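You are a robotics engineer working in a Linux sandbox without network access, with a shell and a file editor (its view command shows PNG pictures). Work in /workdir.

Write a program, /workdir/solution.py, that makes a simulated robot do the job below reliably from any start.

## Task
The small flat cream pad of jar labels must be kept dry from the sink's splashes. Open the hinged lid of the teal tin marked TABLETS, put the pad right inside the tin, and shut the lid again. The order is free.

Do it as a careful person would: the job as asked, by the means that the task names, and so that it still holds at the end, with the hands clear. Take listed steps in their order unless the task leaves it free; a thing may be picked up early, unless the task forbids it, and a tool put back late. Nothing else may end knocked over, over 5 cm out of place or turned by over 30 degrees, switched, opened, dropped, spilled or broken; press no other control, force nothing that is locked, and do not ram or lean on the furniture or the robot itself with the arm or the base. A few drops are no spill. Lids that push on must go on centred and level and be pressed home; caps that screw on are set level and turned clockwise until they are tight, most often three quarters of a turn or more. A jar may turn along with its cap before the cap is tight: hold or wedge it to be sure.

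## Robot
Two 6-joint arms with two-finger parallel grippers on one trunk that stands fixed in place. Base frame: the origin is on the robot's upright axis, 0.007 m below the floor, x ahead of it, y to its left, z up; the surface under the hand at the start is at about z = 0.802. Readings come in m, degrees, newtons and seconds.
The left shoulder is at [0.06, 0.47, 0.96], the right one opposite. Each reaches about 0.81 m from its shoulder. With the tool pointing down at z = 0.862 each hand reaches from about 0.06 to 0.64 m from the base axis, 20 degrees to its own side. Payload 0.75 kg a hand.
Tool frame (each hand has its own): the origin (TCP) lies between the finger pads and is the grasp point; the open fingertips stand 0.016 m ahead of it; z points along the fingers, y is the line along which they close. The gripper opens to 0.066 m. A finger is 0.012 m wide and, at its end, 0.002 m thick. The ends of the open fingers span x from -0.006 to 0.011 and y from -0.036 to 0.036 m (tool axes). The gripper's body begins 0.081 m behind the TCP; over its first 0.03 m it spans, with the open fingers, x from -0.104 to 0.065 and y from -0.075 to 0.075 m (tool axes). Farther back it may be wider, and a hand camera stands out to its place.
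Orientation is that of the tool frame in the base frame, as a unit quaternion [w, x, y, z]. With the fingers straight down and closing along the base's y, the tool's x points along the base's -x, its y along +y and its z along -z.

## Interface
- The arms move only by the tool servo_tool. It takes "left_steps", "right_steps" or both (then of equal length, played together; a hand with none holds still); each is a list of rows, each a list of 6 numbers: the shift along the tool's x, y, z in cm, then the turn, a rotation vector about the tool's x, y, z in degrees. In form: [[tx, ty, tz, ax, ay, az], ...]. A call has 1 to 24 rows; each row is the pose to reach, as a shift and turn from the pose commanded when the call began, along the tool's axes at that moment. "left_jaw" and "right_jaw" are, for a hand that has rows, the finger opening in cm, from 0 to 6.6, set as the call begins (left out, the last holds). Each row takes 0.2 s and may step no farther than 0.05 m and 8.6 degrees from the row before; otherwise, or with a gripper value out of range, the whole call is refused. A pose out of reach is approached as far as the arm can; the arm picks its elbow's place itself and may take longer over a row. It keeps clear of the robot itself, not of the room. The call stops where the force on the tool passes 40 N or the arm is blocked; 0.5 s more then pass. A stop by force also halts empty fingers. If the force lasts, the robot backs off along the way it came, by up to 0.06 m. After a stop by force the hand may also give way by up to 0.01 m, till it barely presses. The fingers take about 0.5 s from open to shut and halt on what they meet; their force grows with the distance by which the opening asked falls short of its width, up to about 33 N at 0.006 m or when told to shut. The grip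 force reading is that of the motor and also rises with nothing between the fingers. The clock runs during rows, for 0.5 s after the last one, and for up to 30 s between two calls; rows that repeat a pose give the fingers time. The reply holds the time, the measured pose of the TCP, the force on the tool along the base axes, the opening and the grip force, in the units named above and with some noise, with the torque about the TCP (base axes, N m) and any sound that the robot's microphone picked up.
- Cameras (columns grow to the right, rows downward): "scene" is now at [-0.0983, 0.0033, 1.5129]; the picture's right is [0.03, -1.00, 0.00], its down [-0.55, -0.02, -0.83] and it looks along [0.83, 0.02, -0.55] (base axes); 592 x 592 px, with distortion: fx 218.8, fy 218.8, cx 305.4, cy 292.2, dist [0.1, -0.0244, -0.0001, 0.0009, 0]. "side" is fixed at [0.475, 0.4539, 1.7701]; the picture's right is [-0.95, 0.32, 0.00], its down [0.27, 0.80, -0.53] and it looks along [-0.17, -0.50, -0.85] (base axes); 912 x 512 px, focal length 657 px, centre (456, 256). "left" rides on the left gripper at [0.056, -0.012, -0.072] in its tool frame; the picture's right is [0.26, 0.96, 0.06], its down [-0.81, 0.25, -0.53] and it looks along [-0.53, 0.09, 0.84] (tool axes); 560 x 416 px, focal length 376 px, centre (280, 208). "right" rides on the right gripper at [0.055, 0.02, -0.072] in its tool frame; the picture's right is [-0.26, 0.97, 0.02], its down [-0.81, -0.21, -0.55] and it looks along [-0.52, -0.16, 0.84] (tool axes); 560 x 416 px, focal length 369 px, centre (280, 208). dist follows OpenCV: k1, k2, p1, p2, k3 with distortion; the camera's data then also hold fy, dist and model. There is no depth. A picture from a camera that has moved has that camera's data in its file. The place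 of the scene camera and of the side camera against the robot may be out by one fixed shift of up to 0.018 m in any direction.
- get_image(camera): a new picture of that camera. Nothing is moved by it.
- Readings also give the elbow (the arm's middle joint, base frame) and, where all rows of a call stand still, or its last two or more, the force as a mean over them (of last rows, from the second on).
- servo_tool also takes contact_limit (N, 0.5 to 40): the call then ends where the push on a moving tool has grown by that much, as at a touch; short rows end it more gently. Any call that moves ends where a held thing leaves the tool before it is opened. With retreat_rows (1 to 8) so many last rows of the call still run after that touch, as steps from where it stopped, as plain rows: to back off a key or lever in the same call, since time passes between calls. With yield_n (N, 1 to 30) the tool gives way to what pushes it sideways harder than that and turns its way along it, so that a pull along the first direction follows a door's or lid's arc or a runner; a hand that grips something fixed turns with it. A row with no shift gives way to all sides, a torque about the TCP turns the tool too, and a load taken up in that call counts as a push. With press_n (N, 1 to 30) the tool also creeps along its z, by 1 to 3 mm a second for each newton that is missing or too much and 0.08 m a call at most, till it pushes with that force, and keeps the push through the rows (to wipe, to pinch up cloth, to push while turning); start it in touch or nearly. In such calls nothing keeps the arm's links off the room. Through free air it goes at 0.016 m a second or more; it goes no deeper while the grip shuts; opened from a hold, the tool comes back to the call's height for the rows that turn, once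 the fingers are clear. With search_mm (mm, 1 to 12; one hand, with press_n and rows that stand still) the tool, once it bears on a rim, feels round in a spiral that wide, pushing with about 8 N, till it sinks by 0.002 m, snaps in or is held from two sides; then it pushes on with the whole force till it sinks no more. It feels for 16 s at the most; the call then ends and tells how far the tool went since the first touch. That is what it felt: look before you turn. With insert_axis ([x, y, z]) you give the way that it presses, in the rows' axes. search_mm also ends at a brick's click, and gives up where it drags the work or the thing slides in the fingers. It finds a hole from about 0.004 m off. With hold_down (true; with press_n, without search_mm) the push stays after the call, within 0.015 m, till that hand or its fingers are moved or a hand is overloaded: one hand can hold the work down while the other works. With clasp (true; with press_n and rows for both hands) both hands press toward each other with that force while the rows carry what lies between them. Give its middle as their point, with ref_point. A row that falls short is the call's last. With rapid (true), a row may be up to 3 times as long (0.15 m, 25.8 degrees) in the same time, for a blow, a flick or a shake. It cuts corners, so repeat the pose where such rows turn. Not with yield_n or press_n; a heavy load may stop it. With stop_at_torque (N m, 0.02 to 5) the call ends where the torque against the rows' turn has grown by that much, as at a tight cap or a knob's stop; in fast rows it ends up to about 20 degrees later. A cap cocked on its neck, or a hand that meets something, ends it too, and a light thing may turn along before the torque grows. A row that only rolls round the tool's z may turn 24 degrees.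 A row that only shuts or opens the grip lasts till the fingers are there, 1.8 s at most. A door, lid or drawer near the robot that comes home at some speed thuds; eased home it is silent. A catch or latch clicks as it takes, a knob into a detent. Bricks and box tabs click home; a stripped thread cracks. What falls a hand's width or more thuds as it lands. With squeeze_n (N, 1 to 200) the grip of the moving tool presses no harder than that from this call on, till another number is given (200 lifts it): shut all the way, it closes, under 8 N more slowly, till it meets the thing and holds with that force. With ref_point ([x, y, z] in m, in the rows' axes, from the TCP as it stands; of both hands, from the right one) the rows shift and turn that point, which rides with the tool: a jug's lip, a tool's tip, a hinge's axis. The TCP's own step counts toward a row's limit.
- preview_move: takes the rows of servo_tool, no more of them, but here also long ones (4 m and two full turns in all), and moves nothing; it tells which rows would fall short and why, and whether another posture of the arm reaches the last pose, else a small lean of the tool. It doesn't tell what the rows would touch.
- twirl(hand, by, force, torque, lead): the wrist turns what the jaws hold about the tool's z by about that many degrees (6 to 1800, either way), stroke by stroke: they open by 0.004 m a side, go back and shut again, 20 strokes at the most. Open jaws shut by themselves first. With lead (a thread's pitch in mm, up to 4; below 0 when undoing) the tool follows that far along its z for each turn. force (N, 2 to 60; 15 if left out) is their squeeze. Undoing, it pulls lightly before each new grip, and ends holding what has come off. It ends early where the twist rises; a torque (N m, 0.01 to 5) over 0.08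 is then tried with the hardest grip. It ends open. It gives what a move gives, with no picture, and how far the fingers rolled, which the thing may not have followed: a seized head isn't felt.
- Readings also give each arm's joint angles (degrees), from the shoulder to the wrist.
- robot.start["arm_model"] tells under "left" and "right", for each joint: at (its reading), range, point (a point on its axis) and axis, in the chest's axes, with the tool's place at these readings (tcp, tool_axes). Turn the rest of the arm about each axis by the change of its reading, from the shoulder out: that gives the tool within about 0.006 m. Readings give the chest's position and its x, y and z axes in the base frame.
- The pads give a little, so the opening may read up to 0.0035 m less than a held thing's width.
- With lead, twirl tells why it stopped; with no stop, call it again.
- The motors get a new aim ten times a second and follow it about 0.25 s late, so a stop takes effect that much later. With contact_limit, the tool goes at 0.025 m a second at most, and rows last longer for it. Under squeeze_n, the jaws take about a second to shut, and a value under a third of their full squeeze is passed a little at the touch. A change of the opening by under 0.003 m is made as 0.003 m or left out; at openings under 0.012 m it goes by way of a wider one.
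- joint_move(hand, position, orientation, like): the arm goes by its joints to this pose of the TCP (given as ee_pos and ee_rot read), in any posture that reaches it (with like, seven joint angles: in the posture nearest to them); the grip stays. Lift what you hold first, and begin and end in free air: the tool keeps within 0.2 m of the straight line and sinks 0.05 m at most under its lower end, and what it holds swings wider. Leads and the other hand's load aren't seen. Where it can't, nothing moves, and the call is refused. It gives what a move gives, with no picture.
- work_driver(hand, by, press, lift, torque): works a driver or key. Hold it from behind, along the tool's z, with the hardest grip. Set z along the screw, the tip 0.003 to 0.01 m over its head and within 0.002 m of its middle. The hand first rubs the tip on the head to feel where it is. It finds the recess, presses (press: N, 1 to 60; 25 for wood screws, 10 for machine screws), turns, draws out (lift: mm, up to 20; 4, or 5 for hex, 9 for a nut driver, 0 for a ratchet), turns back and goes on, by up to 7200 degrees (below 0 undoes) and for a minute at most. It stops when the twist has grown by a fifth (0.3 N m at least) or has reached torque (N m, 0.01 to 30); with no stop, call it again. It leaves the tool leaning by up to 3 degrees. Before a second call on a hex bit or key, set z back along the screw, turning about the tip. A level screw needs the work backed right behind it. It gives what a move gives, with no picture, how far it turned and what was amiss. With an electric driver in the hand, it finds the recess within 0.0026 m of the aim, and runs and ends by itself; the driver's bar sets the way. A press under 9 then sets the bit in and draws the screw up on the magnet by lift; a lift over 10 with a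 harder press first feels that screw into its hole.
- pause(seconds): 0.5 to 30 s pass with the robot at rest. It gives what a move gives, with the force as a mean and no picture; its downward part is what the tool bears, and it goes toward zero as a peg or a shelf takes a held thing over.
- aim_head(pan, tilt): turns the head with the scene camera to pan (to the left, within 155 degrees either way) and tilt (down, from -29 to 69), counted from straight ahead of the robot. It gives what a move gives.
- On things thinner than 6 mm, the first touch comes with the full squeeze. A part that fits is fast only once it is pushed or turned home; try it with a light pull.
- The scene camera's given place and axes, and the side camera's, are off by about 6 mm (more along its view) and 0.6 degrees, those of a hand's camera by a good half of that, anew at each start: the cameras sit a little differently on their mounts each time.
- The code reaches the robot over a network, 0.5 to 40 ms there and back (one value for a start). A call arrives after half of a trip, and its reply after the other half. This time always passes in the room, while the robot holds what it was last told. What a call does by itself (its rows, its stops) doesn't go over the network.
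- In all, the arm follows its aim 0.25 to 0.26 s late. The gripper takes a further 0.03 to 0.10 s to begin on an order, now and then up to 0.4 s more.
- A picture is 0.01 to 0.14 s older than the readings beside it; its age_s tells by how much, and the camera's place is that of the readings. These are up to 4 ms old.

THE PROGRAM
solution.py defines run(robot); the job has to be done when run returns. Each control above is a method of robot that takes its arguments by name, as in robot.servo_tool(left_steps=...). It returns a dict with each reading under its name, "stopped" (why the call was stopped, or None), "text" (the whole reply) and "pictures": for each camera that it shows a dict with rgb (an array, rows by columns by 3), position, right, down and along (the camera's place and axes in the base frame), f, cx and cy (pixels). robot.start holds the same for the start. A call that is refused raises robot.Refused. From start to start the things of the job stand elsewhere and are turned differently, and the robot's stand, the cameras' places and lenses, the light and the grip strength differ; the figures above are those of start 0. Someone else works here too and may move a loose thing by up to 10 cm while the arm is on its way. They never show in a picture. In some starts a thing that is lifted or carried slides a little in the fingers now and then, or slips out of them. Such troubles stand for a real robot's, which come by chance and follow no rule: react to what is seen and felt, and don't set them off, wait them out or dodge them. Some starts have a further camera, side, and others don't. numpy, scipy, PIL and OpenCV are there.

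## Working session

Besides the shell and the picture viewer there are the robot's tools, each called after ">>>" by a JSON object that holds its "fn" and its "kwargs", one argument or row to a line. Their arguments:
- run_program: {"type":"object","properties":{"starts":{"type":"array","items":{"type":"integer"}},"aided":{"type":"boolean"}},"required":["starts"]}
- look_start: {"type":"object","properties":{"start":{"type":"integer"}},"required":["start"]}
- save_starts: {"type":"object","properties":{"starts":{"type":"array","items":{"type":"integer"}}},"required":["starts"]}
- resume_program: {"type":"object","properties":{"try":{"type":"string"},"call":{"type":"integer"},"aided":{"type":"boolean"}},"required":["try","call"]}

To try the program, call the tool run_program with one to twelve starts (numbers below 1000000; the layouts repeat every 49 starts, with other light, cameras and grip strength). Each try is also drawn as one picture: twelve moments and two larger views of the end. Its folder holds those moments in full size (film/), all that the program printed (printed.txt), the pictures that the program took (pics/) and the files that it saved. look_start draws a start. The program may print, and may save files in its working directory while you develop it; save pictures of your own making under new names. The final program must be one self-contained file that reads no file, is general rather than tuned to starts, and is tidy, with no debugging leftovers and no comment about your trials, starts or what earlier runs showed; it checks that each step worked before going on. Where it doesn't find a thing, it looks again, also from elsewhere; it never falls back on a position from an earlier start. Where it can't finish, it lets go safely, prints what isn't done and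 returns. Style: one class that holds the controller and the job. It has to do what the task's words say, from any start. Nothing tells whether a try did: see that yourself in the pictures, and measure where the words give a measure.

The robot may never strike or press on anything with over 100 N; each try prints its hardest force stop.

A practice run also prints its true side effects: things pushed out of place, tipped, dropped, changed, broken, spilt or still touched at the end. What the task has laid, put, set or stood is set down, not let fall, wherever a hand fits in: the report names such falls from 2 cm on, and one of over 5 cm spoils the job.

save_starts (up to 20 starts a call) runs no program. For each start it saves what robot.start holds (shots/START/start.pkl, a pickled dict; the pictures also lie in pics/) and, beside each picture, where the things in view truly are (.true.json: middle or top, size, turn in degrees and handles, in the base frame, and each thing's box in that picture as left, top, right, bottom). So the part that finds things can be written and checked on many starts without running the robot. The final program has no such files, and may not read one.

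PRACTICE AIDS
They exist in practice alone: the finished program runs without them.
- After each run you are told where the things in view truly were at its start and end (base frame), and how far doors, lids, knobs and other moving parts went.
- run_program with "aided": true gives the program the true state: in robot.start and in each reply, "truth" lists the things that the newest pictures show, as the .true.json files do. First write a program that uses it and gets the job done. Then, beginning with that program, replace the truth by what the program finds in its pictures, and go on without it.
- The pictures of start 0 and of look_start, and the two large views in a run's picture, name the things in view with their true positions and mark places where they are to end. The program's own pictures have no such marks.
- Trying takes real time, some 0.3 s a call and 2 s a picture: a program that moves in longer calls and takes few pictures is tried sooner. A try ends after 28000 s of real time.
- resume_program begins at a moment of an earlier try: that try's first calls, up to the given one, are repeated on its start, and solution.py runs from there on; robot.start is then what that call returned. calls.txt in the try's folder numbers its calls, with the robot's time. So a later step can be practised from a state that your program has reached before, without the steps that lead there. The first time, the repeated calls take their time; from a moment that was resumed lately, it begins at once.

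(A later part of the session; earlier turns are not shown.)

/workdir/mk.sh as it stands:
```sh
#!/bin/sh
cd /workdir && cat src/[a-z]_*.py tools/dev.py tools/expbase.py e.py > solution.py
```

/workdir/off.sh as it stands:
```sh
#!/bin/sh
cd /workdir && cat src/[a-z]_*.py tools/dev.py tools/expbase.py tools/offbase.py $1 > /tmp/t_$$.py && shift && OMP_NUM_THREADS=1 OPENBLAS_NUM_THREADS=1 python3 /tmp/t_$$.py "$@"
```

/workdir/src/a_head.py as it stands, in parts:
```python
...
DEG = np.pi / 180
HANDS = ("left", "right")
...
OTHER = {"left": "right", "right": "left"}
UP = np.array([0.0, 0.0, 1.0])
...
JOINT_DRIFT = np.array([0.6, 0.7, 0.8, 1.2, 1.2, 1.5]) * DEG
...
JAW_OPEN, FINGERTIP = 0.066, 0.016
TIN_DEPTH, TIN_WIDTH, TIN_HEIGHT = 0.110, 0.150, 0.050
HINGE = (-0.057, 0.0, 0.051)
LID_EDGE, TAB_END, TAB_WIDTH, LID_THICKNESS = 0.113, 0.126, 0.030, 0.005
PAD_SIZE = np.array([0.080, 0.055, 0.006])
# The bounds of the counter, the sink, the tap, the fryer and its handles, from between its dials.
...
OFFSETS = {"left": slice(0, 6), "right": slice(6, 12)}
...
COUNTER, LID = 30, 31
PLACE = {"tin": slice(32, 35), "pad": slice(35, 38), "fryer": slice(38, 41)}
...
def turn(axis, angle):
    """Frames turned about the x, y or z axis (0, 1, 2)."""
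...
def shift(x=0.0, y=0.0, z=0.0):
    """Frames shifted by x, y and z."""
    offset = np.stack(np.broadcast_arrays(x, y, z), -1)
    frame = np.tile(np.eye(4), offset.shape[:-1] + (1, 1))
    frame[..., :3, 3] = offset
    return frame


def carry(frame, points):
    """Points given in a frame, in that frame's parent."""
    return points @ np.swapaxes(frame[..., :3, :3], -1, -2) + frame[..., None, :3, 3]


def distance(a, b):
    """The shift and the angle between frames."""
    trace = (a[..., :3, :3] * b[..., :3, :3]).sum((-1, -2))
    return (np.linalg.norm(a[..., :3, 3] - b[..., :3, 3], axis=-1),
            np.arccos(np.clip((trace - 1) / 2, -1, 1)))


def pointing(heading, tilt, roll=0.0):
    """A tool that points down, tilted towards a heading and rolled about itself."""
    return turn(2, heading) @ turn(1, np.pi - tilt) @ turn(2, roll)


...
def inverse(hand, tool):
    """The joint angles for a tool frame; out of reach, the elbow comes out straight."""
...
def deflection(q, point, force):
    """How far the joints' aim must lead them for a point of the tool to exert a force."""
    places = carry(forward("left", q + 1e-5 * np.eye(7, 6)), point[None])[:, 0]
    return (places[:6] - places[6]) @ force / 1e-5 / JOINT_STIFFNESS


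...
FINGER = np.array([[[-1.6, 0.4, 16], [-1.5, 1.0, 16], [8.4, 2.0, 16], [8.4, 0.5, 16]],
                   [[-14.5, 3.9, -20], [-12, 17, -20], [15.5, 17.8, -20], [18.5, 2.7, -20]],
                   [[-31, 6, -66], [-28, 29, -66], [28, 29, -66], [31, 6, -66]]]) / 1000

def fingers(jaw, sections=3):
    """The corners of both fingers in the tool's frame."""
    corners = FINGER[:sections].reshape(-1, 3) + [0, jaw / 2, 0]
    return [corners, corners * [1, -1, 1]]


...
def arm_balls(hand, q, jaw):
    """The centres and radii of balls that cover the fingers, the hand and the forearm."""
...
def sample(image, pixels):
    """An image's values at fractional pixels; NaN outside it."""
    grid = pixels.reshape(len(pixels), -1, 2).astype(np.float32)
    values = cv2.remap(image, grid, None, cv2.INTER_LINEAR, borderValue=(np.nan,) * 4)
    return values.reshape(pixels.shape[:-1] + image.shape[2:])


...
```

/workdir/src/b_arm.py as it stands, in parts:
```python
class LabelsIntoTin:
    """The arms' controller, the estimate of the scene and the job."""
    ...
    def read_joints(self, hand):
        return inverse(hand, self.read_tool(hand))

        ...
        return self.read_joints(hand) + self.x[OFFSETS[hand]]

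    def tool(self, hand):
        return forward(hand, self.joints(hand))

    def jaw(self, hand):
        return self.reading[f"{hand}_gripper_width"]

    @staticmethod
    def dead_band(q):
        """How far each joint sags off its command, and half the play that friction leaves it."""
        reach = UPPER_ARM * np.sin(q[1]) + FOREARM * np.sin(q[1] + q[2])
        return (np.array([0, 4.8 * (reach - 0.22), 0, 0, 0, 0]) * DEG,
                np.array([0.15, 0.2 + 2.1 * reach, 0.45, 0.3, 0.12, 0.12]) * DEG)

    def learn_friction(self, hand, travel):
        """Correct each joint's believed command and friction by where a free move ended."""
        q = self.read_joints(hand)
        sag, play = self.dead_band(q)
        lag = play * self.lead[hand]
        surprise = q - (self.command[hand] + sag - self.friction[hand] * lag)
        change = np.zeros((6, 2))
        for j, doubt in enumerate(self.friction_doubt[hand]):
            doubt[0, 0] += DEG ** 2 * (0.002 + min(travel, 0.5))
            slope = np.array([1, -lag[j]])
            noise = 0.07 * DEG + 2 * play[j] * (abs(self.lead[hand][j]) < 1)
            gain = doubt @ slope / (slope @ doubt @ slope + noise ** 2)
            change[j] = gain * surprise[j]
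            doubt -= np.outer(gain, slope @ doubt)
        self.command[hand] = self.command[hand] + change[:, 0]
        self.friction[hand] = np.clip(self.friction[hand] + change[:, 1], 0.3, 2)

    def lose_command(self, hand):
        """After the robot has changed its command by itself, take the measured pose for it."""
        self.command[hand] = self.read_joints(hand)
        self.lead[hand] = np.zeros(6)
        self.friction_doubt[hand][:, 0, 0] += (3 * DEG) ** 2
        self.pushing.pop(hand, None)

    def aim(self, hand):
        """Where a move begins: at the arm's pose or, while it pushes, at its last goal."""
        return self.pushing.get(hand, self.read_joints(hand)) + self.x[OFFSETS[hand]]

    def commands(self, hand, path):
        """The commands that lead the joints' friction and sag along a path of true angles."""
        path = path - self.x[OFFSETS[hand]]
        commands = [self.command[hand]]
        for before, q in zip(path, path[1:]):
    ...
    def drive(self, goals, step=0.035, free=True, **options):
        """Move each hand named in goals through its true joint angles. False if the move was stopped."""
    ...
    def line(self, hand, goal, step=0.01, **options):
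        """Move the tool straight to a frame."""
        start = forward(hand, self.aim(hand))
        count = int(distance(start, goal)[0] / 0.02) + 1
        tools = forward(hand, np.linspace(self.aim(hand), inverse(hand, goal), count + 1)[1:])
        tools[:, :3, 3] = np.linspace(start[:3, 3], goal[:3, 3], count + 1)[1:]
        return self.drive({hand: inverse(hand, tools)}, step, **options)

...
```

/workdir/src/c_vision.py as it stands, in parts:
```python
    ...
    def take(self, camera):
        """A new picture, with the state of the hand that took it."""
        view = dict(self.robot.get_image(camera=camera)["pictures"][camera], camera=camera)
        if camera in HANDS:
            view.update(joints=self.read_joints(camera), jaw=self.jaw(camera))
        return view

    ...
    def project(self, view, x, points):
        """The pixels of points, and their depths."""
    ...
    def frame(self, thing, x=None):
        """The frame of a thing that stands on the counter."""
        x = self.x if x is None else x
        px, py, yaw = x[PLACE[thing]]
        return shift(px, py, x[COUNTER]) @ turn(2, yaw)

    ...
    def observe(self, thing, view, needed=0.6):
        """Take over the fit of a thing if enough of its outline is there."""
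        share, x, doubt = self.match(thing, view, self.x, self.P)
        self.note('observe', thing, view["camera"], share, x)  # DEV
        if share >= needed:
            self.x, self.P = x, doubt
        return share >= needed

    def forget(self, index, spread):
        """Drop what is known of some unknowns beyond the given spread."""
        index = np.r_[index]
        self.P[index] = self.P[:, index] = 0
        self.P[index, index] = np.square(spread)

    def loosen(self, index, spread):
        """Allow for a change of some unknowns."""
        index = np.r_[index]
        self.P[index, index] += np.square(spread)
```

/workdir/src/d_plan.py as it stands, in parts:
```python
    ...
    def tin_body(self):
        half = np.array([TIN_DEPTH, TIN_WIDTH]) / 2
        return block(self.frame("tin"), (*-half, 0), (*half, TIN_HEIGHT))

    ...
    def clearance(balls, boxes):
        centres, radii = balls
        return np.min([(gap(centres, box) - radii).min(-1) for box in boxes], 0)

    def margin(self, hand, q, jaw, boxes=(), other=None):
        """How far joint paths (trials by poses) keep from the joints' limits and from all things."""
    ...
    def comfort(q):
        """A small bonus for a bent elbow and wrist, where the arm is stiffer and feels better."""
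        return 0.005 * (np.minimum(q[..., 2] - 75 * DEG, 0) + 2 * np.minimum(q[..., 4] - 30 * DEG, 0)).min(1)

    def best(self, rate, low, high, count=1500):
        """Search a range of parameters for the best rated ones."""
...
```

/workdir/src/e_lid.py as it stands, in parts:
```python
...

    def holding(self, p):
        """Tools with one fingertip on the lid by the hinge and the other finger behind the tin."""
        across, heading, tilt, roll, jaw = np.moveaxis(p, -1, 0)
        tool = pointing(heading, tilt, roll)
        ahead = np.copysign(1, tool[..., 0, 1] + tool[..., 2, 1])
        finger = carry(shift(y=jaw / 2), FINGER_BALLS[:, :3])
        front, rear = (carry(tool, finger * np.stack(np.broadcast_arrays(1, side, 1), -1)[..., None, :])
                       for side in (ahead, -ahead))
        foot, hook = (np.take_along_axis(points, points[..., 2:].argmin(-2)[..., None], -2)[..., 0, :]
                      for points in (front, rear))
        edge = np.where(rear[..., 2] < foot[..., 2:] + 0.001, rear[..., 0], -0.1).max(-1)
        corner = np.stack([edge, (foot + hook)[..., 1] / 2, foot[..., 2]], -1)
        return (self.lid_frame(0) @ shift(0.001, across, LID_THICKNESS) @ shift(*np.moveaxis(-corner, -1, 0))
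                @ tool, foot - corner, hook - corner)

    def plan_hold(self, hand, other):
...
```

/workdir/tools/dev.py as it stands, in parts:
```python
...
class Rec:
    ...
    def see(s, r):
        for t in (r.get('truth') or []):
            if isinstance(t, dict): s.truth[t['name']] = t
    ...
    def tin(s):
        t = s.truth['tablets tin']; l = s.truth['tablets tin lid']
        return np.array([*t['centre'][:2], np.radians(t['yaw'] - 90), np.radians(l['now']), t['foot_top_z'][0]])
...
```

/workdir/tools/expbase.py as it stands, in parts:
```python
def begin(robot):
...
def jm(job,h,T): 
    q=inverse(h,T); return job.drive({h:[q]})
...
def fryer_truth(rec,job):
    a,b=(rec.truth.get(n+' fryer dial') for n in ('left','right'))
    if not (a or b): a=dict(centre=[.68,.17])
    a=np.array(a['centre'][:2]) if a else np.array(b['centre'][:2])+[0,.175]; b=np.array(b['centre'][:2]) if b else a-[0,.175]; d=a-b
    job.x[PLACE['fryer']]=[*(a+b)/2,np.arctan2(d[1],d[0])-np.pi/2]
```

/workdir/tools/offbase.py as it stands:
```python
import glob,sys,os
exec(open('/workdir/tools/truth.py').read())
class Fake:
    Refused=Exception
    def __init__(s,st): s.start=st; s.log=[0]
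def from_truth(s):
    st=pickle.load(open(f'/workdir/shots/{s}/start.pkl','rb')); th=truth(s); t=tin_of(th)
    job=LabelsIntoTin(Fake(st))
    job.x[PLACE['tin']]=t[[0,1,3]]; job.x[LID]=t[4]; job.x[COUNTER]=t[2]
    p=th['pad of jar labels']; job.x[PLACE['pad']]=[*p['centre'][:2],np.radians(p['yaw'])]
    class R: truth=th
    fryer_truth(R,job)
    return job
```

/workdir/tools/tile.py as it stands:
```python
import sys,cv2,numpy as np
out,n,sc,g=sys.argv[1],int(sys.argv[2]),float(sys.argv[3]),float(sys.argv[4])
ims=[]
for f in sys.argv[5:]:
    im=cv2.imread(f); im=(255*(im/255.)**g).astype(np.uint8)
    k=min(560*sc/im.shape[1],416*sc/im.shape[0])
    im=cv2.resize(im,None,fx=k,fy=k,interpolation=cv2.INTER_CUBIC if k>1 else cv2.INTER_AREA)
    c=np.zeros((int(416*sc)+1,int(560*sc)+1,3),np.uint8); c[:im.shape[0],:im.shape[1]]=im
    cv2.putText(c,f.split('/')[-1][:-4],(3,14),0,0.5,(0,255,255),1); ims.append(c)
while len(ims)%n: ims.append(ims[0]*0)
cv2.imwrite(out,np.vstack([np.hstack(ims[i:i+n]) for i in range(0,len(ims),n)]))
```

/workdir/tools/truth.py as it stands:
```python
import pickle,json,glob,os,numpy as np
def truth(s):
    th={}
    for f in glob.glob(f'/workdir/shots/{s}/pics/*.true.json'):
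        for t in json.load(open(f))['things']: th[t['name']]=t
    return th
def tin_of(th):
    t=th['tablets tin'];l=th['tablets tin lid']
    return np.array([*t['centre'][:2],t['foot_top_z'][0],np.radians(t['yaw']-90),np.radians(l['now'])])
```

View /workdir/v/a.png

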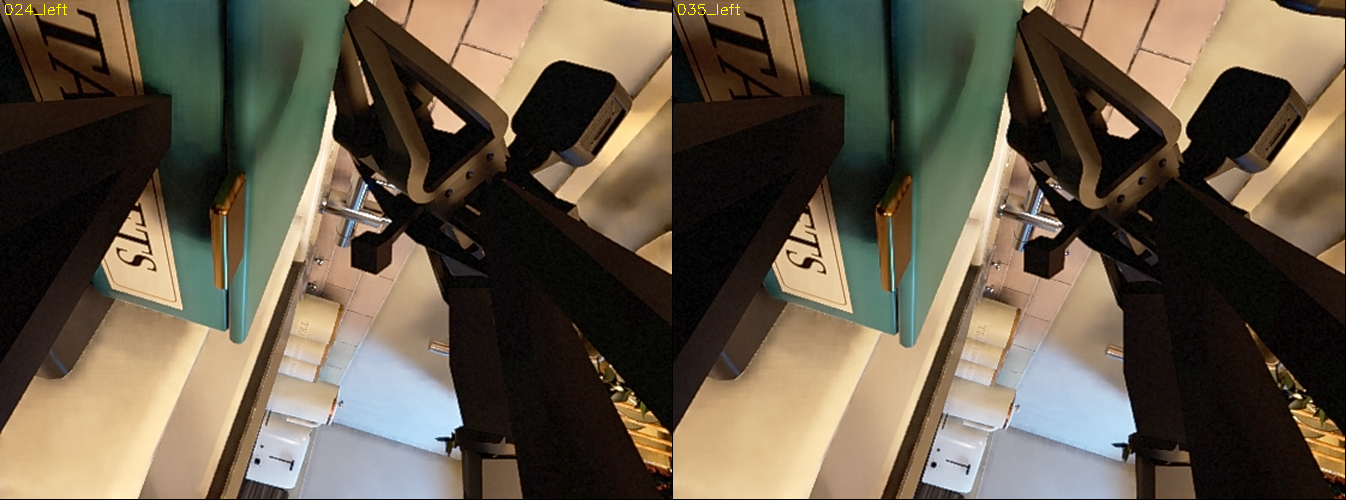

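```bash
cd /workdir && python3 - <<'EOF'
s=open('/workdir/src/e_lid.py').read()
s=s.replace('''    def holding(self''','''    @staticmethod
    def lever(p, twist):
        """Tools twisted about the lower fingertip's foremost corner, and how far they rise under the tab."""
        flip, sense, heading, slope, roll, across = np.moveaxis(p, -1, 0)
        flip, sense = np.copysign(1, flip), np.copysign(1, sense)
        tool = turn(0, sense * twist) @ pointing(np.pi + heading, np.pi / 2 - slope, flip * np.pi / 2 + roll)
        mirror = np.stack(np.broadcast_arrays(1, -flip, 1), -1)[..., None, :]
        pad = carry(tool, (FINGER_PAD + [0, JAW_OPEN / 2, 0]) * mirror)
        corner = np.take_along_axis(pad, pad[..., :1].argmin(-2)[..., None], -2)
        x, y, z = np.moveaxis(pad - corner, -1, 0)
        covered = (x < TAB_END - LID_EDGE + 0.001) & (np.abs(y + across[..., None]) < TAB_WIDTH / 2)
        return (shift(y=across) @ shift(*np.moveaxis(-corner[..., 0, :], -1, 0)) @ tool,
                np.where(covered, z, -0.01).max(-1))

    def prying(self, p, twist=0.0):
        """Tools whose lower finger lies under the tab, with its tip on the front wall."""
        height = HINGE[2] + 0.001 - self.lever(p, 0)[1]
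        return self.frame("tin") @ shift(TIN_DEPTH / 2, 0, height) @ self.lever(p, twist)[0]

    def plan_pry(self, hand):
        def rate(p):
            tool = self.prying(p)
            q = inverse(hand, np.stack([tool @ shift(z=-0.05), shift(z=-0.006) @ tool, self.prying(p, TWIST)], 1))
            rubbing = self.clearance(arm_balls(hand, q[:, 1], JAW_OPEN), [self.tin_body()])
            low, high = self.lever(p, 0)[1], self.lever(p, TWIST)[1]
            return (np.minimum(self.margin(hand, q, JAW_OPEN), 0.01) + self.comfort(q)
                    + 3 * np.minimum(rubbing, 0) + 3 * np.minimum(high - low - 0.005, 0)
                    - 0.5 * np.abs(low - 0.004) - 0.2 * np.abs(p[:, 5]))

        return self.best(rate, [-1, -1, -1.25, 0, -0.5, -0.012], [1, 1, 1.25, 0.7, 0.5, 0.012], 800)

    def holding(self''')
open('/workdir/src/e_lid.py','w').write(s)
s=open('/workdir/src/a_head.py').read()
s=s.replace('''

def fingers(jaw''','''FINGER_PAD = np.linspace(*np.linspace(FINGER[:2, 0], FINGER[:2, 3], 5, axis=1), 25).reshape(-1, 3)


def fingers(jaw''').replace("PAD_SIZE = np","TWIST = 20 * DEG\nPAD_SIZE = np")
open('/workdir/src/a_head.py','w').write(s)
EOF
cat > e.py <<'EOF'
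def run(robot):
    rec,job=begin(robot); fryer_truth(rec,job)
    try:
        res=[]
        for h in HANDS:
            sc,p=job.plan_pry(h); q=inverse(h,job.prying(p)); s2,p2=job.plan_hold(OTHER[h],q); res.append((min(sc,s2),h,p,p2))
        sc,h,p,p2=max(res,key=lambda r:r[0]); g=OTHER[h]; print('%.3f'%sc,h,p)
        n=job.frame('tin')[:3,0]; F=job.frame('tin')[:3,:3].T; flip=np.sign(p[0])
        hook=lambda a=0,back=0,up=0: shift(z=up)@job.prying(p,a*DEG)@shift(z=-back)
        hold=lambda up=0,back=0: shift(*(up*UP-back*n))@job.holding(p2)[0]
        assert jm(job,g,hold(.05,.02)); job.observe('tin',job.take(g),.35)
        assert jm(job,h,hook(back=.05,up=.04)); job.observe('tin',job.take(h),.35)
        job.line(h,hook(back=.04,up=-.006)); job.observe('tin',job.take(h),.35)
        job.line(g,hold(.02,.02)); job.observe('tin',job.take(g),.35)
        job.line(h,hook(up=-.006,back=.004))
        job.line(g,hold(.008,.008),jaws={g:p2[4]}); job.line(g,hold(-.003,-.003),.004,free=False)
        def rep(i):
            job.take(h); t=rec.truth['tablets tin']; I=lambda v: ','.join('%.0f'%a for a in v)
            print(i,'hook',I(F@(job.tool(h)-hook(i[2]))[:3,3]*1000),'F',I(F@job.reading[h+'_force']),'hold',I(F@(job.tool(g)-hold())[:3,3]*1000),'F',I(F@job.reading[g+'_force']),'tin',I(F@(t['centre']-job.frame('tin')[:3,3])*1000),t['yaw'],t.get('tilt'),'lid',rec.truth['tablets tin lid']['now'])
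        for k in (.5,.8,1):
            T=hold(); d=F@(job.tool(g)-T)[:3,3]; d[1]=0; q=inverse(g,shift(*F.T@d)@T)
            job.drive({g:[q+deflection(q,np.array([0,0,.012]),k*(13*n-18*UP))]},.005,free=False)
            if np.linalg.norm(job.reading[g+'_force'])>28: break
        for f,up,a in ((0,4,0),(16,4,0),(16,4,7),(16,4,14),(16,4,20),(16,12,20),(16,22,20)):
            q=inverse(h,hook(a,.003*(f==0),up/1000)); assert job.drive({h:[q+deflection(q,np.array([0,-flip*.033,.016]),-f*n)]},.006,free=False); rep((f,up,a))
            if rec.truth['tablets tin lid']['now']>2: break
        job.line(h,hook(back=.04)); job.line(g,hold(.03,.03)); job.line(g,hold(.03,.03))
    finally: pickle.dump(rec.log,open('log.pkl','wb'))
EOF
./mk.sh
```

```text
(no output)
```

>>> {"fn": "run_program", "kwargs": {
  "starts": [37,2,24],
  "aided": true
}}

```text
start 37: the program ran to its end; ended at 47 s after 37 calls; force stops 1, the hardest at 40 N; side effects: tablet tin lid is still touched; picture: runs/024_start37/film.png
truly, at the start (base frame, m): tablets tin lid middle [0.393, -0.035, 0.97], turned to -0.0 degrees (shut 0.0, open 100.0); pad of jar labels middle [0.374, 0.172, 0.92], turned 18.0 degrees; tablets tin middle [0.394, -0.035, 0.942], turned -88.0 degrees; left fryer dial middle [0.573, 0.226, 1.164], turned to 0.0 degrees (shut 0.0, open 240.0); left fryer drawer middle [0.615, 0.227, 0.994], slid to 0.0 (shut 0.0, open 0.2); washing-up bowl middle [0.515, -0.716, 0.881], turned -87.0 degrees
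truly, at the end (base frame, m): tablets tin lid middle [0.365, -0.021, 0.974], turned to 0.1 degrees (shut 0.0, open 100.0); pad of jar labels middle [0.374, 0.172, 0.92], turned 18.0 degrees; tablets tin middle [0.364, -0.021, 0.945], turned -92.0 degrees; right fryer drawer middle [0.621, 0.052, 0.994], slid to 0.0 (shut 0.0, open 0.2); right fryer dial middle [0.579, 0.051, 1.164], turned to 0.0 degrees (shut 0.0, open 240.0); left fryer drawer middle [0.615, 0.227, 0.994], slid to 0.0 (shut 0.0, open 0.2); left fryer dial middle [0.573, 0.226, 1.164], turned to 0.0 degrees (shut 0.0, open 240.0); air fryer middle [0.711, 0.143, 1.069], turned -88.0 degrees
truly, parts that move: tablets tin lid turns from 0 (shut) to 100 (open) degrees: -0 at the start, -0 to 0.1 on the way, 0.1 at the end; left fryer dial turns from 0 (shut) to 240 (open) degrees: 0 at the start, 0 to 0 on the way, 0 at the end; left fryer drawer slides from 0 (shut) to 200 (open) mm: 0 at the start, 0 to 0 on the way, 0 at the end; right fryer dial turns from 0 (shut) to 240 (open) degrees: 0 at the start, 0 to 0 on the way, 0 at the end; right fryer drawer slides from 0 (shut) to 200 (open) mm: 0 at the start, 0 to 0 on the way, 0 at the end
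0.007 left [ 0.3229 -0.1966 -0.7023  0.2566  0.1787  0.    ]
STOP 20 stopped in row 2 (right hand): the force on the tool passed its limit at 40 N (the readings are from after the stop); the commanded pose is now the measured one
(0, 4, 0) hook 2,-4,2 F 1,2,-12 hold 4,-2,11 F 7,3,-1 tin -1,-1,25 -88.0 0 lid 0.0
(16, 4, 0) hook -19,-13,5 F 6,-10,1 hold 3,-2,12 F 4,1,0 tin -19,-4,27 -94.0 2 lid -0.0
(16, 4, 7) hook -21,-15,6 F 7,-13,-1 hold 3,-2,12 F 2,1,0 tin -21,-5,27 -95.0 3 lid 0.0
(16, 4, 14) hook -22,-15,6 F 3,-17,-2 hold 2,-1,13 F 3,0,1 tin -22,-4,28 -95.0 3 lid 0.0
(16, 4, 20) hook -23,-15,6 F 5,-20,-4 hold 2,-1,13 F 0,2,1 tin -22,-4,28 -95.0 4 lid 0.1
(16, 12, 20) hook -23,-15,9 F -0,1,-15 hold 2,-1,13 F 1,1,2 tin -22,-4,29 -94.0 5 lid 0.1
(16, 22, 20) hook -23,-15,16 F -0,3,-15 hold 1,-1,15 F 1,2,3 tin -21,-4,32 -94.0 8 lid 0.1

start 2: the program ran to its end; ended at 39 s after 35 calls; force stops 0; side effects: tablet tin lid is still touched; picture: runs/024_start2/film.png
truly, at the start (base frame, m): tablets tin lid middle [0.373, 0.051, 0.966], turned to -0.0 degrees (shut 0.0, open 100.0); pad of jar labels middle [0.382, 0.239, 0.915], turned -98.0 degrees; tablets tin middle [0.373, 0.052, 0.937], turned 19.0 degrees; left fryer dial middle [0.543, 0.268, 1.16], turned to 0.0 degrees (shut 0.0, open 240.0); right fryer dial middle [0.557, 0.094, 1.16], turned to 0.0 degrees (shut 0.0, open 240.0); left fryer drawer middle [0.585, 0.272, 0.989], slid to 0.0 (shut 0.0, open 0.2); right fryer drawer middle [0.599, 0.097, 0.989], slid to 0.0 (shut 0.0, open 0.2); washing-up bowl middle [0.541, -0.667, 0.876], turned -86.0 degrees; air fryer middle [0.685, 0.192, 1.065], turned -86.0 degrees
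truly, at the end (base frame, m): tablets tin lid middle [0.37, 0.047, 0.967], turned to 0.0 degrees (shut 0.0, open 100.0); pad of jar labels middle [0.382, 0.239, 0.915], turned -98.0 degrees; tablets tin middle [0.37, 0.047, 0.938], turned 19.0 degrees; right fryer drawer middle [0.599, 0.097, 0.989], slid to 0.0 (shut 0.0, open 0.2); right fryer dial middle [0.557, 0.094, 1.16], turned to 0.0 degrees (shut 0.0, open 240.0); left fryer drawer middle [0.585, 0.272, 0.989], slid to 0.0 (shut 0.0, open 0.2); left fryer dial middle [0.543, 0.268, 1.16], turned to 0.0 degrees (shut 0.0, open 240.0); air fryer middle [0.685, 0.192, 1.065], turned -86.0 degrees
truly, parts that move: tablets tin lid turns from 0 (shut) to 100 (open) degrees: -0 at the start, -0 to 0.2 on the way, 0 at the end; left fryer dial turns from 0 (shut) to 240 (open) degrees: 0 at the start, 0 to 0 on the way, 0 at the end; right fryer dial turns from 0 (shut) to 240 (open) degrees: 0 at the start, 0 to 0 on the way, 0 at the end; left fryer drawer slides from 0 (shut) to 200 (open) mm: 0 at the start, 0 to 0 on the way, 0 at the end; right fryer drawer slides from 0 (shut) to 200 (open) mm: 0 at the start, 0 to 0 on the way, 0 at the end
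0.008 right [ 0.7365 -0.1551 -0.5461  0.4653 -0.1224 -0.0011]
(0, 4, 0) hook 14,7,2 F 8,2,-9 hold 1,1,11 F -17,-1,21 tin 1,2,25 23.0 0 lid -0.0
(16, 4, 0) hook 14,10,4 F 28,-11,3 hold 1,1,11 F -20,-1,24 tin 1,2,25 23.0 0 lid -0.0
(16, 4, 7) hook 14,12,4 F 28,-14,-1 hold 1,1,11 F -20,-1,26 tin -0,2,25 23.0 0 lid -0.0
(16, 4, 14) hook 15,12,4 F 30,-16,-1 hold 0,1,11 F -21,-0,26 tin -0,2,25 24.0 0 lid 0.1
(16, 4, 20) hook 15,12,4 F 30,-17,-1 hold 0,1,11 F -20,-1,26 tin -0,2,25 24.0 0 lid 0.2
(16, 12, 20) hook 16,12,8 F 22,-2,-16 hold -0,0,11 F -24,-1,28 tin 0,1,27 23.0 2 lid 0.0
(16, 22, 20) hook 16,11,11 F 21,2,-16 hold -0,0,11 F -24,-0,28 tin 0,1,28 23.0 3 lid -0.0

start 24: the program ran to its end; ended at 44 s after 32 calls; force stops 0; side effects: none; picture: runs/024_start24/film.png
truly, at the start (base frame, m): tablets tin lid middle [0.429, 0.061, 0.957], turned to -0.0 degrees (shut 0.0, open 100.0); pad of jar labels middle [0.323, 0.265, 0.907], turned 10.0 degrees; tablets tin middle [0.43, 0.061, 0.929], turned -117.0 degrees; left fryer dial middle [0.569, 0.322, 1.151], turned to 0.0 degrees (shut 0.0, open 240.0); right fryer dial middle [0.579, 0.148, 1.151], turned to 0.0 degrees (shut 0.0, open 240.0); left fryer drawer middle [0.611, 0.325, 0.98], slid to 0.0 (shut 0.0, open 0.2); right fryer drawer middle [0.621, 0.15, 0.98], slid to 0.0 (shut 0.0, open 0.2); washing-up bowl middle [0.549, -0.613, 0.868], turned -87.0 degrees
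truly, at the end (base frame, m): tablets tin lid middle [0.419, 0.065, 0.96], turned to 2.6 degrees (shut 0.0, open 100.0); pad of jar labels middle [0.323, 0.265, 0.907], turned 10.0 degrees; tablets tin middle [0.42, 0.064, 0.929], turned -117.0 degrees; right fryer drawer middle [0.621, 0.15, 0.98], slid to 0.0 (shut 0.0, open 0.2); right fryer dial middle [0.579, 0.148, 1.151], turned to 0.0 degrees (shut 0.0, open 240.0); left fryer drawer middle [0.611, 0.325, 0.98], slid to 0.0 (shut 0.0, open 0.2); air fryer middle [0.709, 0.243, 1.056], turned -87.0 degrees; left fryer dial middle [0.569, 0.322, 1.151], turned to 0.0 degrees (shut 0.0, open 240.0)
truly, parts that move: tablets tin lid turns from 0 (shut) to 100 (open) degrees: -0 at the start, -0 to 2.6 on the way, 2.6 at the end; left fryer dial turns from 0 (shut) to 240 (open) degrees: 0 at the start, 0 to 0 on the way, 0 at the end; right fryer dial turns from 0 (shut) to 240 (open) degrees: 0 at the start, 0 to 0 on the way, 0 at the end; left fryer drawer slides from 0 (shut) to 200 (open) mm: 0 at the start, 0 to 0 on the way, 0 at the end; right fryer drawer slides from 0 (shut) to 200 (open) mm: 0 at the start, 0 to 0 on the way, 0 at the end
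0.006 left [-0.6005  0.4173  0.6476  0.2399 -0.16   -0.    ]
(0, 4, 0) hook 2,3,-1 F 1,3,-12 hold 1,-1,0 F -13,-0,21 tin 1,0,25 -117.0 0 lid 0.0
(16, 4, 0) hook 1,2,1 F 28,-6,0 hold 0,-1,0 F -14,-1,22 tin 1,0,25 -117.0 1 lid -0.0
(16, 4, 7) hook 0,3,1 F 5,15,-8 hold -0,-1,0 F -16,-5,24 tin -0,-0,26 -118.0 1 lid 0.4
(16, 4, 14) hook 0,3,0 F 4,16,-8 hold -0,-1,1 F -18,-8,24 tin -0,-0,26 -118.0 1 lid 1.0
(16, 4, 20) hook -0,3,0 F 4,15,-6 hold -0,-1,1 F -15,-7,23 tin -1,-1,25 -118.0 0 lid 2.4
```

```bash
cd /workdir && cat runs/024_start2/fits.txt runs/024_start37/fits.txt; ls runs/024_start2/pics | grep png | tr '\n' ' '; python3 tools/tile.py v/a.png 3 0.8 0.8 runs/024_start2/fit_*tin*.png $(ls runs/024_start2/pics/*right.png | sed -n 4p) $(ls runs/024_start37/pics/*left.png | sed -n 4p)
```

```text
0 fingers/left 0.72 mount [-1.1  4.  -0.4]
0 fingers/right 1.00 mount [ 1.9 -3.8 -4.2]
6 tin/left 0.92 at 0.372 0.051 -70 z0 0.912 lid -0.4 rel [-3.4  7.7  6.8] dq [ 1.3 -0.3 -0.7 -2.6  1.8 -2.1]
8 tin/right 0.74 at 0.373 0.053 -70 z0 0.912 lid -0.5 rel [-13.2  15.1  16.8] dq [-1.  -1.9  1.9 -2.9  3.3 -1.5]
10 tin/right 0.78 at 0.374 0.053 -70 z0 0.912 lid -0.4 rel [-6.1  8.5 -1.9] dq [ 0.  -2.1  2.9 -3.3  1.6 -1.4]
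12 tin/left 0.92 at 0.373 0.053 -69 z0 0.912 lid -0.3 rel [ 1.1 -0.4  0.5] dq [ 2.1 -0.3 -0.4 -4.   2.2 -1.4]
0 fingers/left 0.79 mount [-1.4  1.  -2.2]
0 fingers/right 0.99 mount [-2.4  2.3  7.7]
7 tin/right 0.68 at 0.393 -0.035 -179 z0 0.917 lid -0.8 rel [ -4.4 -19.4  -6.1] dq [-0.5  1.2 -0.8 -0.9 -1.6 -1.4]
10 tin/left 0.92 at 0.393 -0.035 -179 z0 0.917 lid -0.4 rel [13.  -7.5 -0.6] dq [-0.6 -0.  -0.6  0.8 -1.  -0.1]
12 tin/left 0.96 at 0.393 -0.035 -179 z0 0.917 lid -0.3 rel [ 1.3 -0.2  0.3] dq [-0.8  0.1 -0.5  1.2 -0.8 -0.5]
14 tin/right 0.57 at 0.393 -0.036 -179 z0 0.917 lid -0.4 rel [-0.8  0.9 -0.5] dq [-0.5  1.7 -1.6 -0.8 -0.9 -0.7]
000_left.png 000_right.png 000_scene.png 000_side.png 005_scene.png 007_left.png 010_right.png 012_right.png 014_left.png 024_right.png 026_right.png 028_right.png 031_right.png 033_right.png 035_right.png 037_right.png 
```

View /workdir/v/a.png

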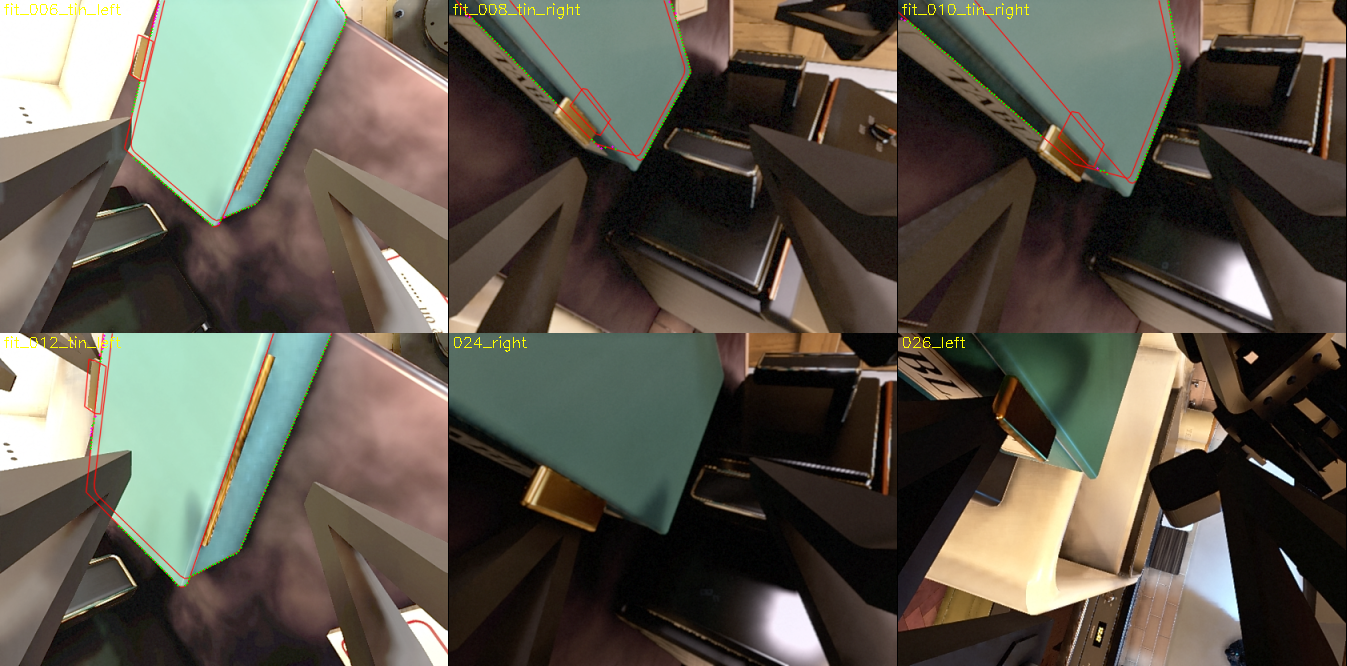

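```bash
cd /workdir && python3 - <<'EOF'
import cv2,numpy as np,glob
fs=[glob.glob(f'runs/{r}/pics/00[3-7]_scene.png')[0] for r in ('024_start2','024_start37','022_start10','022_start22')]+['shots/19/pics/000_scene.png','shots/38/pics/000_scene.png']
ims=[]
for i,f in enumerate(fs):
    im=cv2.imread(f); y=90 if i<4 else 135
    ims.append(cv2.resize((255*(im[y:y+290,130:470]/255.)**.7).astype('u1'),None,fx=1.5,fy=1.5,interpolation=cv2.INTER_CUBIC))
cv2.imwrite('v/a.png',np.vstack([np.hstack(ims[:3]),np.hstack(ims[3:])]))
EOF
```

```text
(no output)
```

View /workdir/v/a.png

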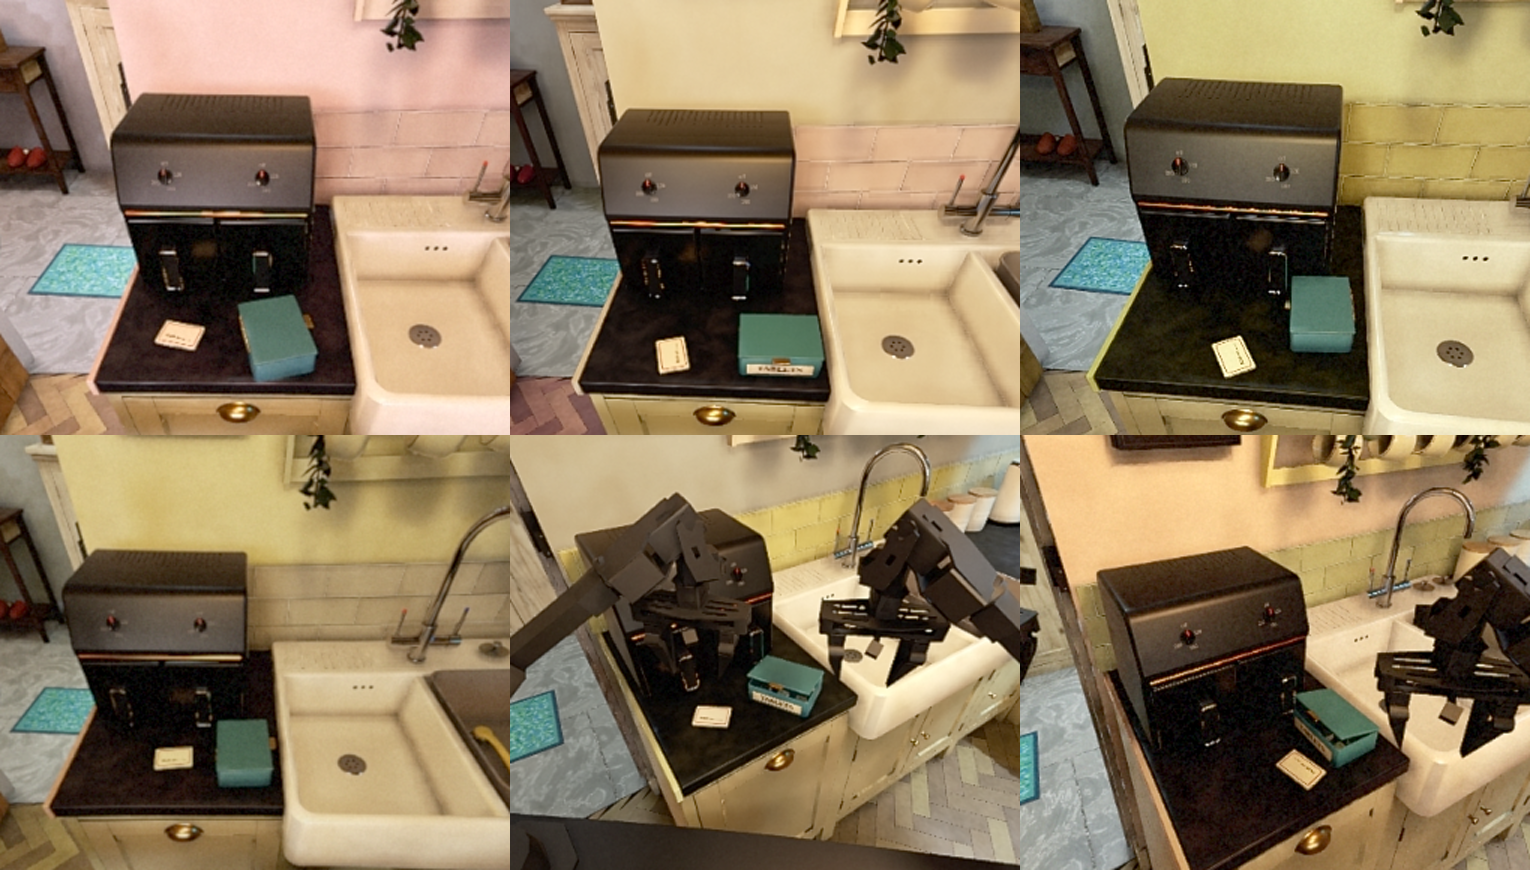

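```bash
cd /workdir && cat >> tools/offbase.py <<'EOF'
def replay(run):
    """Yields (job, view, truth) for each hand picture of a logged run, with the doubt loosened as a run would."""
    L=pickle.load(open(f'/workdir/runs/{run}/log.pkl','rb')); rec=Rec(Fake(L[0])); job=LabelsIntoTin(rec); job.note=lambda *a:0
    for h in HANDS: job.observe('fingers',dict(L[0]['pictures'][h],camera=h,joints=job.read_joints(h),jaw=job.jaw(h)),.4)
    first=True
    for i,r in enumerate(L[1:],1):
        rec.see(r); n,k=r['_call']
        if n=='get_image':
            c=k['camera']
            if first:
                first=False; t=rec.tin(); job.x[PLACE['tin']]=t[:3]; job.x[LID]=t[3]; job.x[COUNTER]=t[4]; job.forget(np.r_[PLACE['tin'],LID,COUNTER],[.002,.002,.02,.02,.001]); job.x[PLACE['pad']]=rec.pad(); fryer_truth(rec,job)
            v=dict(r['pictures'][c],camera=c)
            if c in HANDS: v.update(joints=job.read_joints(c),jaw=job.jaw(c))
            yield i,job,v,rec
        elif 'left_ee_pos' in r:
            old={h:job.tool(h) for h in HANDS}; job.reading=r
            for h in HANDS:
                m,t=distance(old[h],job.tool(h))
                if m>.001: job.loosen(OFFSETS[h],JOINT_DRIFT*np.sqrt(min(m+.2*t+.01,.5)))
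def sheet(ims,n,scale,out='/workdir/v/a.png'):
    ims=[cv2.resize(im,None,fx=scale,fy=scale,interpolation=cv2.INTER_AREA) for im in ims]
    while len(ims)%n: ims.append(ims[0]*0)
    cv2.imwrite(out,np.vstack([np.hstack(ims[i:i+n]) for i in range(0,len(ims),n)]))
EOF
cat > /tmp/m.py <<'EOF'
ims=[]
for run,idx in (('024_start37',10),('021_start13',9),('022_start37',9)):
    for i,job,v,rec in replay(run):
        if v['camera']=='scene': continue
        job.observe('tin',v,.35)
        if i>=idx:
            Y,Z=np.meshgrid(np.arange(-.08,.08,.0004),np.arange(.06,-.008,-.0004))
            px=job.project(v,job.x,carry(job.frame('tin'),np.c_[Y.ravel()*0+.055,Y.ravel(),Z.ravel()]))[0].reshape(Y.shape+(2,))
            im=(255*(np.nan_to_num(sample(v['rgb'].astype('f4'),px))[:,:,::-1]/255)**.6).astype('u1').copy(); im[::25,::5]=(0,0,255); im[::5,::25]=(0,0,255); ims.append(im); break
acc=0
for s in range(49):
    job=from_truth(s); v=dict(job.robot.start['pictures']['scene'],camera='scene')
    if not all(n+' fryer dial' in truth(s) for n in ('left','right')): continue
    Y,X=np.meshgrid(np.arange(.4,-.4,-.002),np.arange(.42,-.6,-.002))
    px=job.project(v,job.x,carry(job.frame('fryer'),np.c_[X.ravel(),Y.ravel(),0*Y.ravel()]))[0].reshape(Y.shape+(2,))
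    acc=(acc or [])+[np.nan_to_num(sample(v['rgb'].astype('f4'),px))]
im=(255*(np.percentile(acc,65,axis=0)[:,:,::-1]/255)**.6).astype('u1').copy(); im[10::50,::5]=(0,0,255); im[::5,::50]=(0,0,255)
cv2.imwrite('/workdir/v/a.png',cv2.resize(np.hstack([np.vstack(ims)[:510],im[:510]]),None,fx=1.6,fy=1.6)); print(truth(2)['air fryer'],from_truth(2).x[38:])
EOF
./off.sh /tmp/m.py
```

```text
{'name': 'air fryer', 'centre': [0.685, 0.192, 1.065], 'size': [0.37, 0.3, 0.305], 'yaw': -86.0, 'tilt': 0, 'foot_top_z': [0.912, 1.217], 'box': [154, 300, 354, 416]} [0.55   0.181  0.0803]
```

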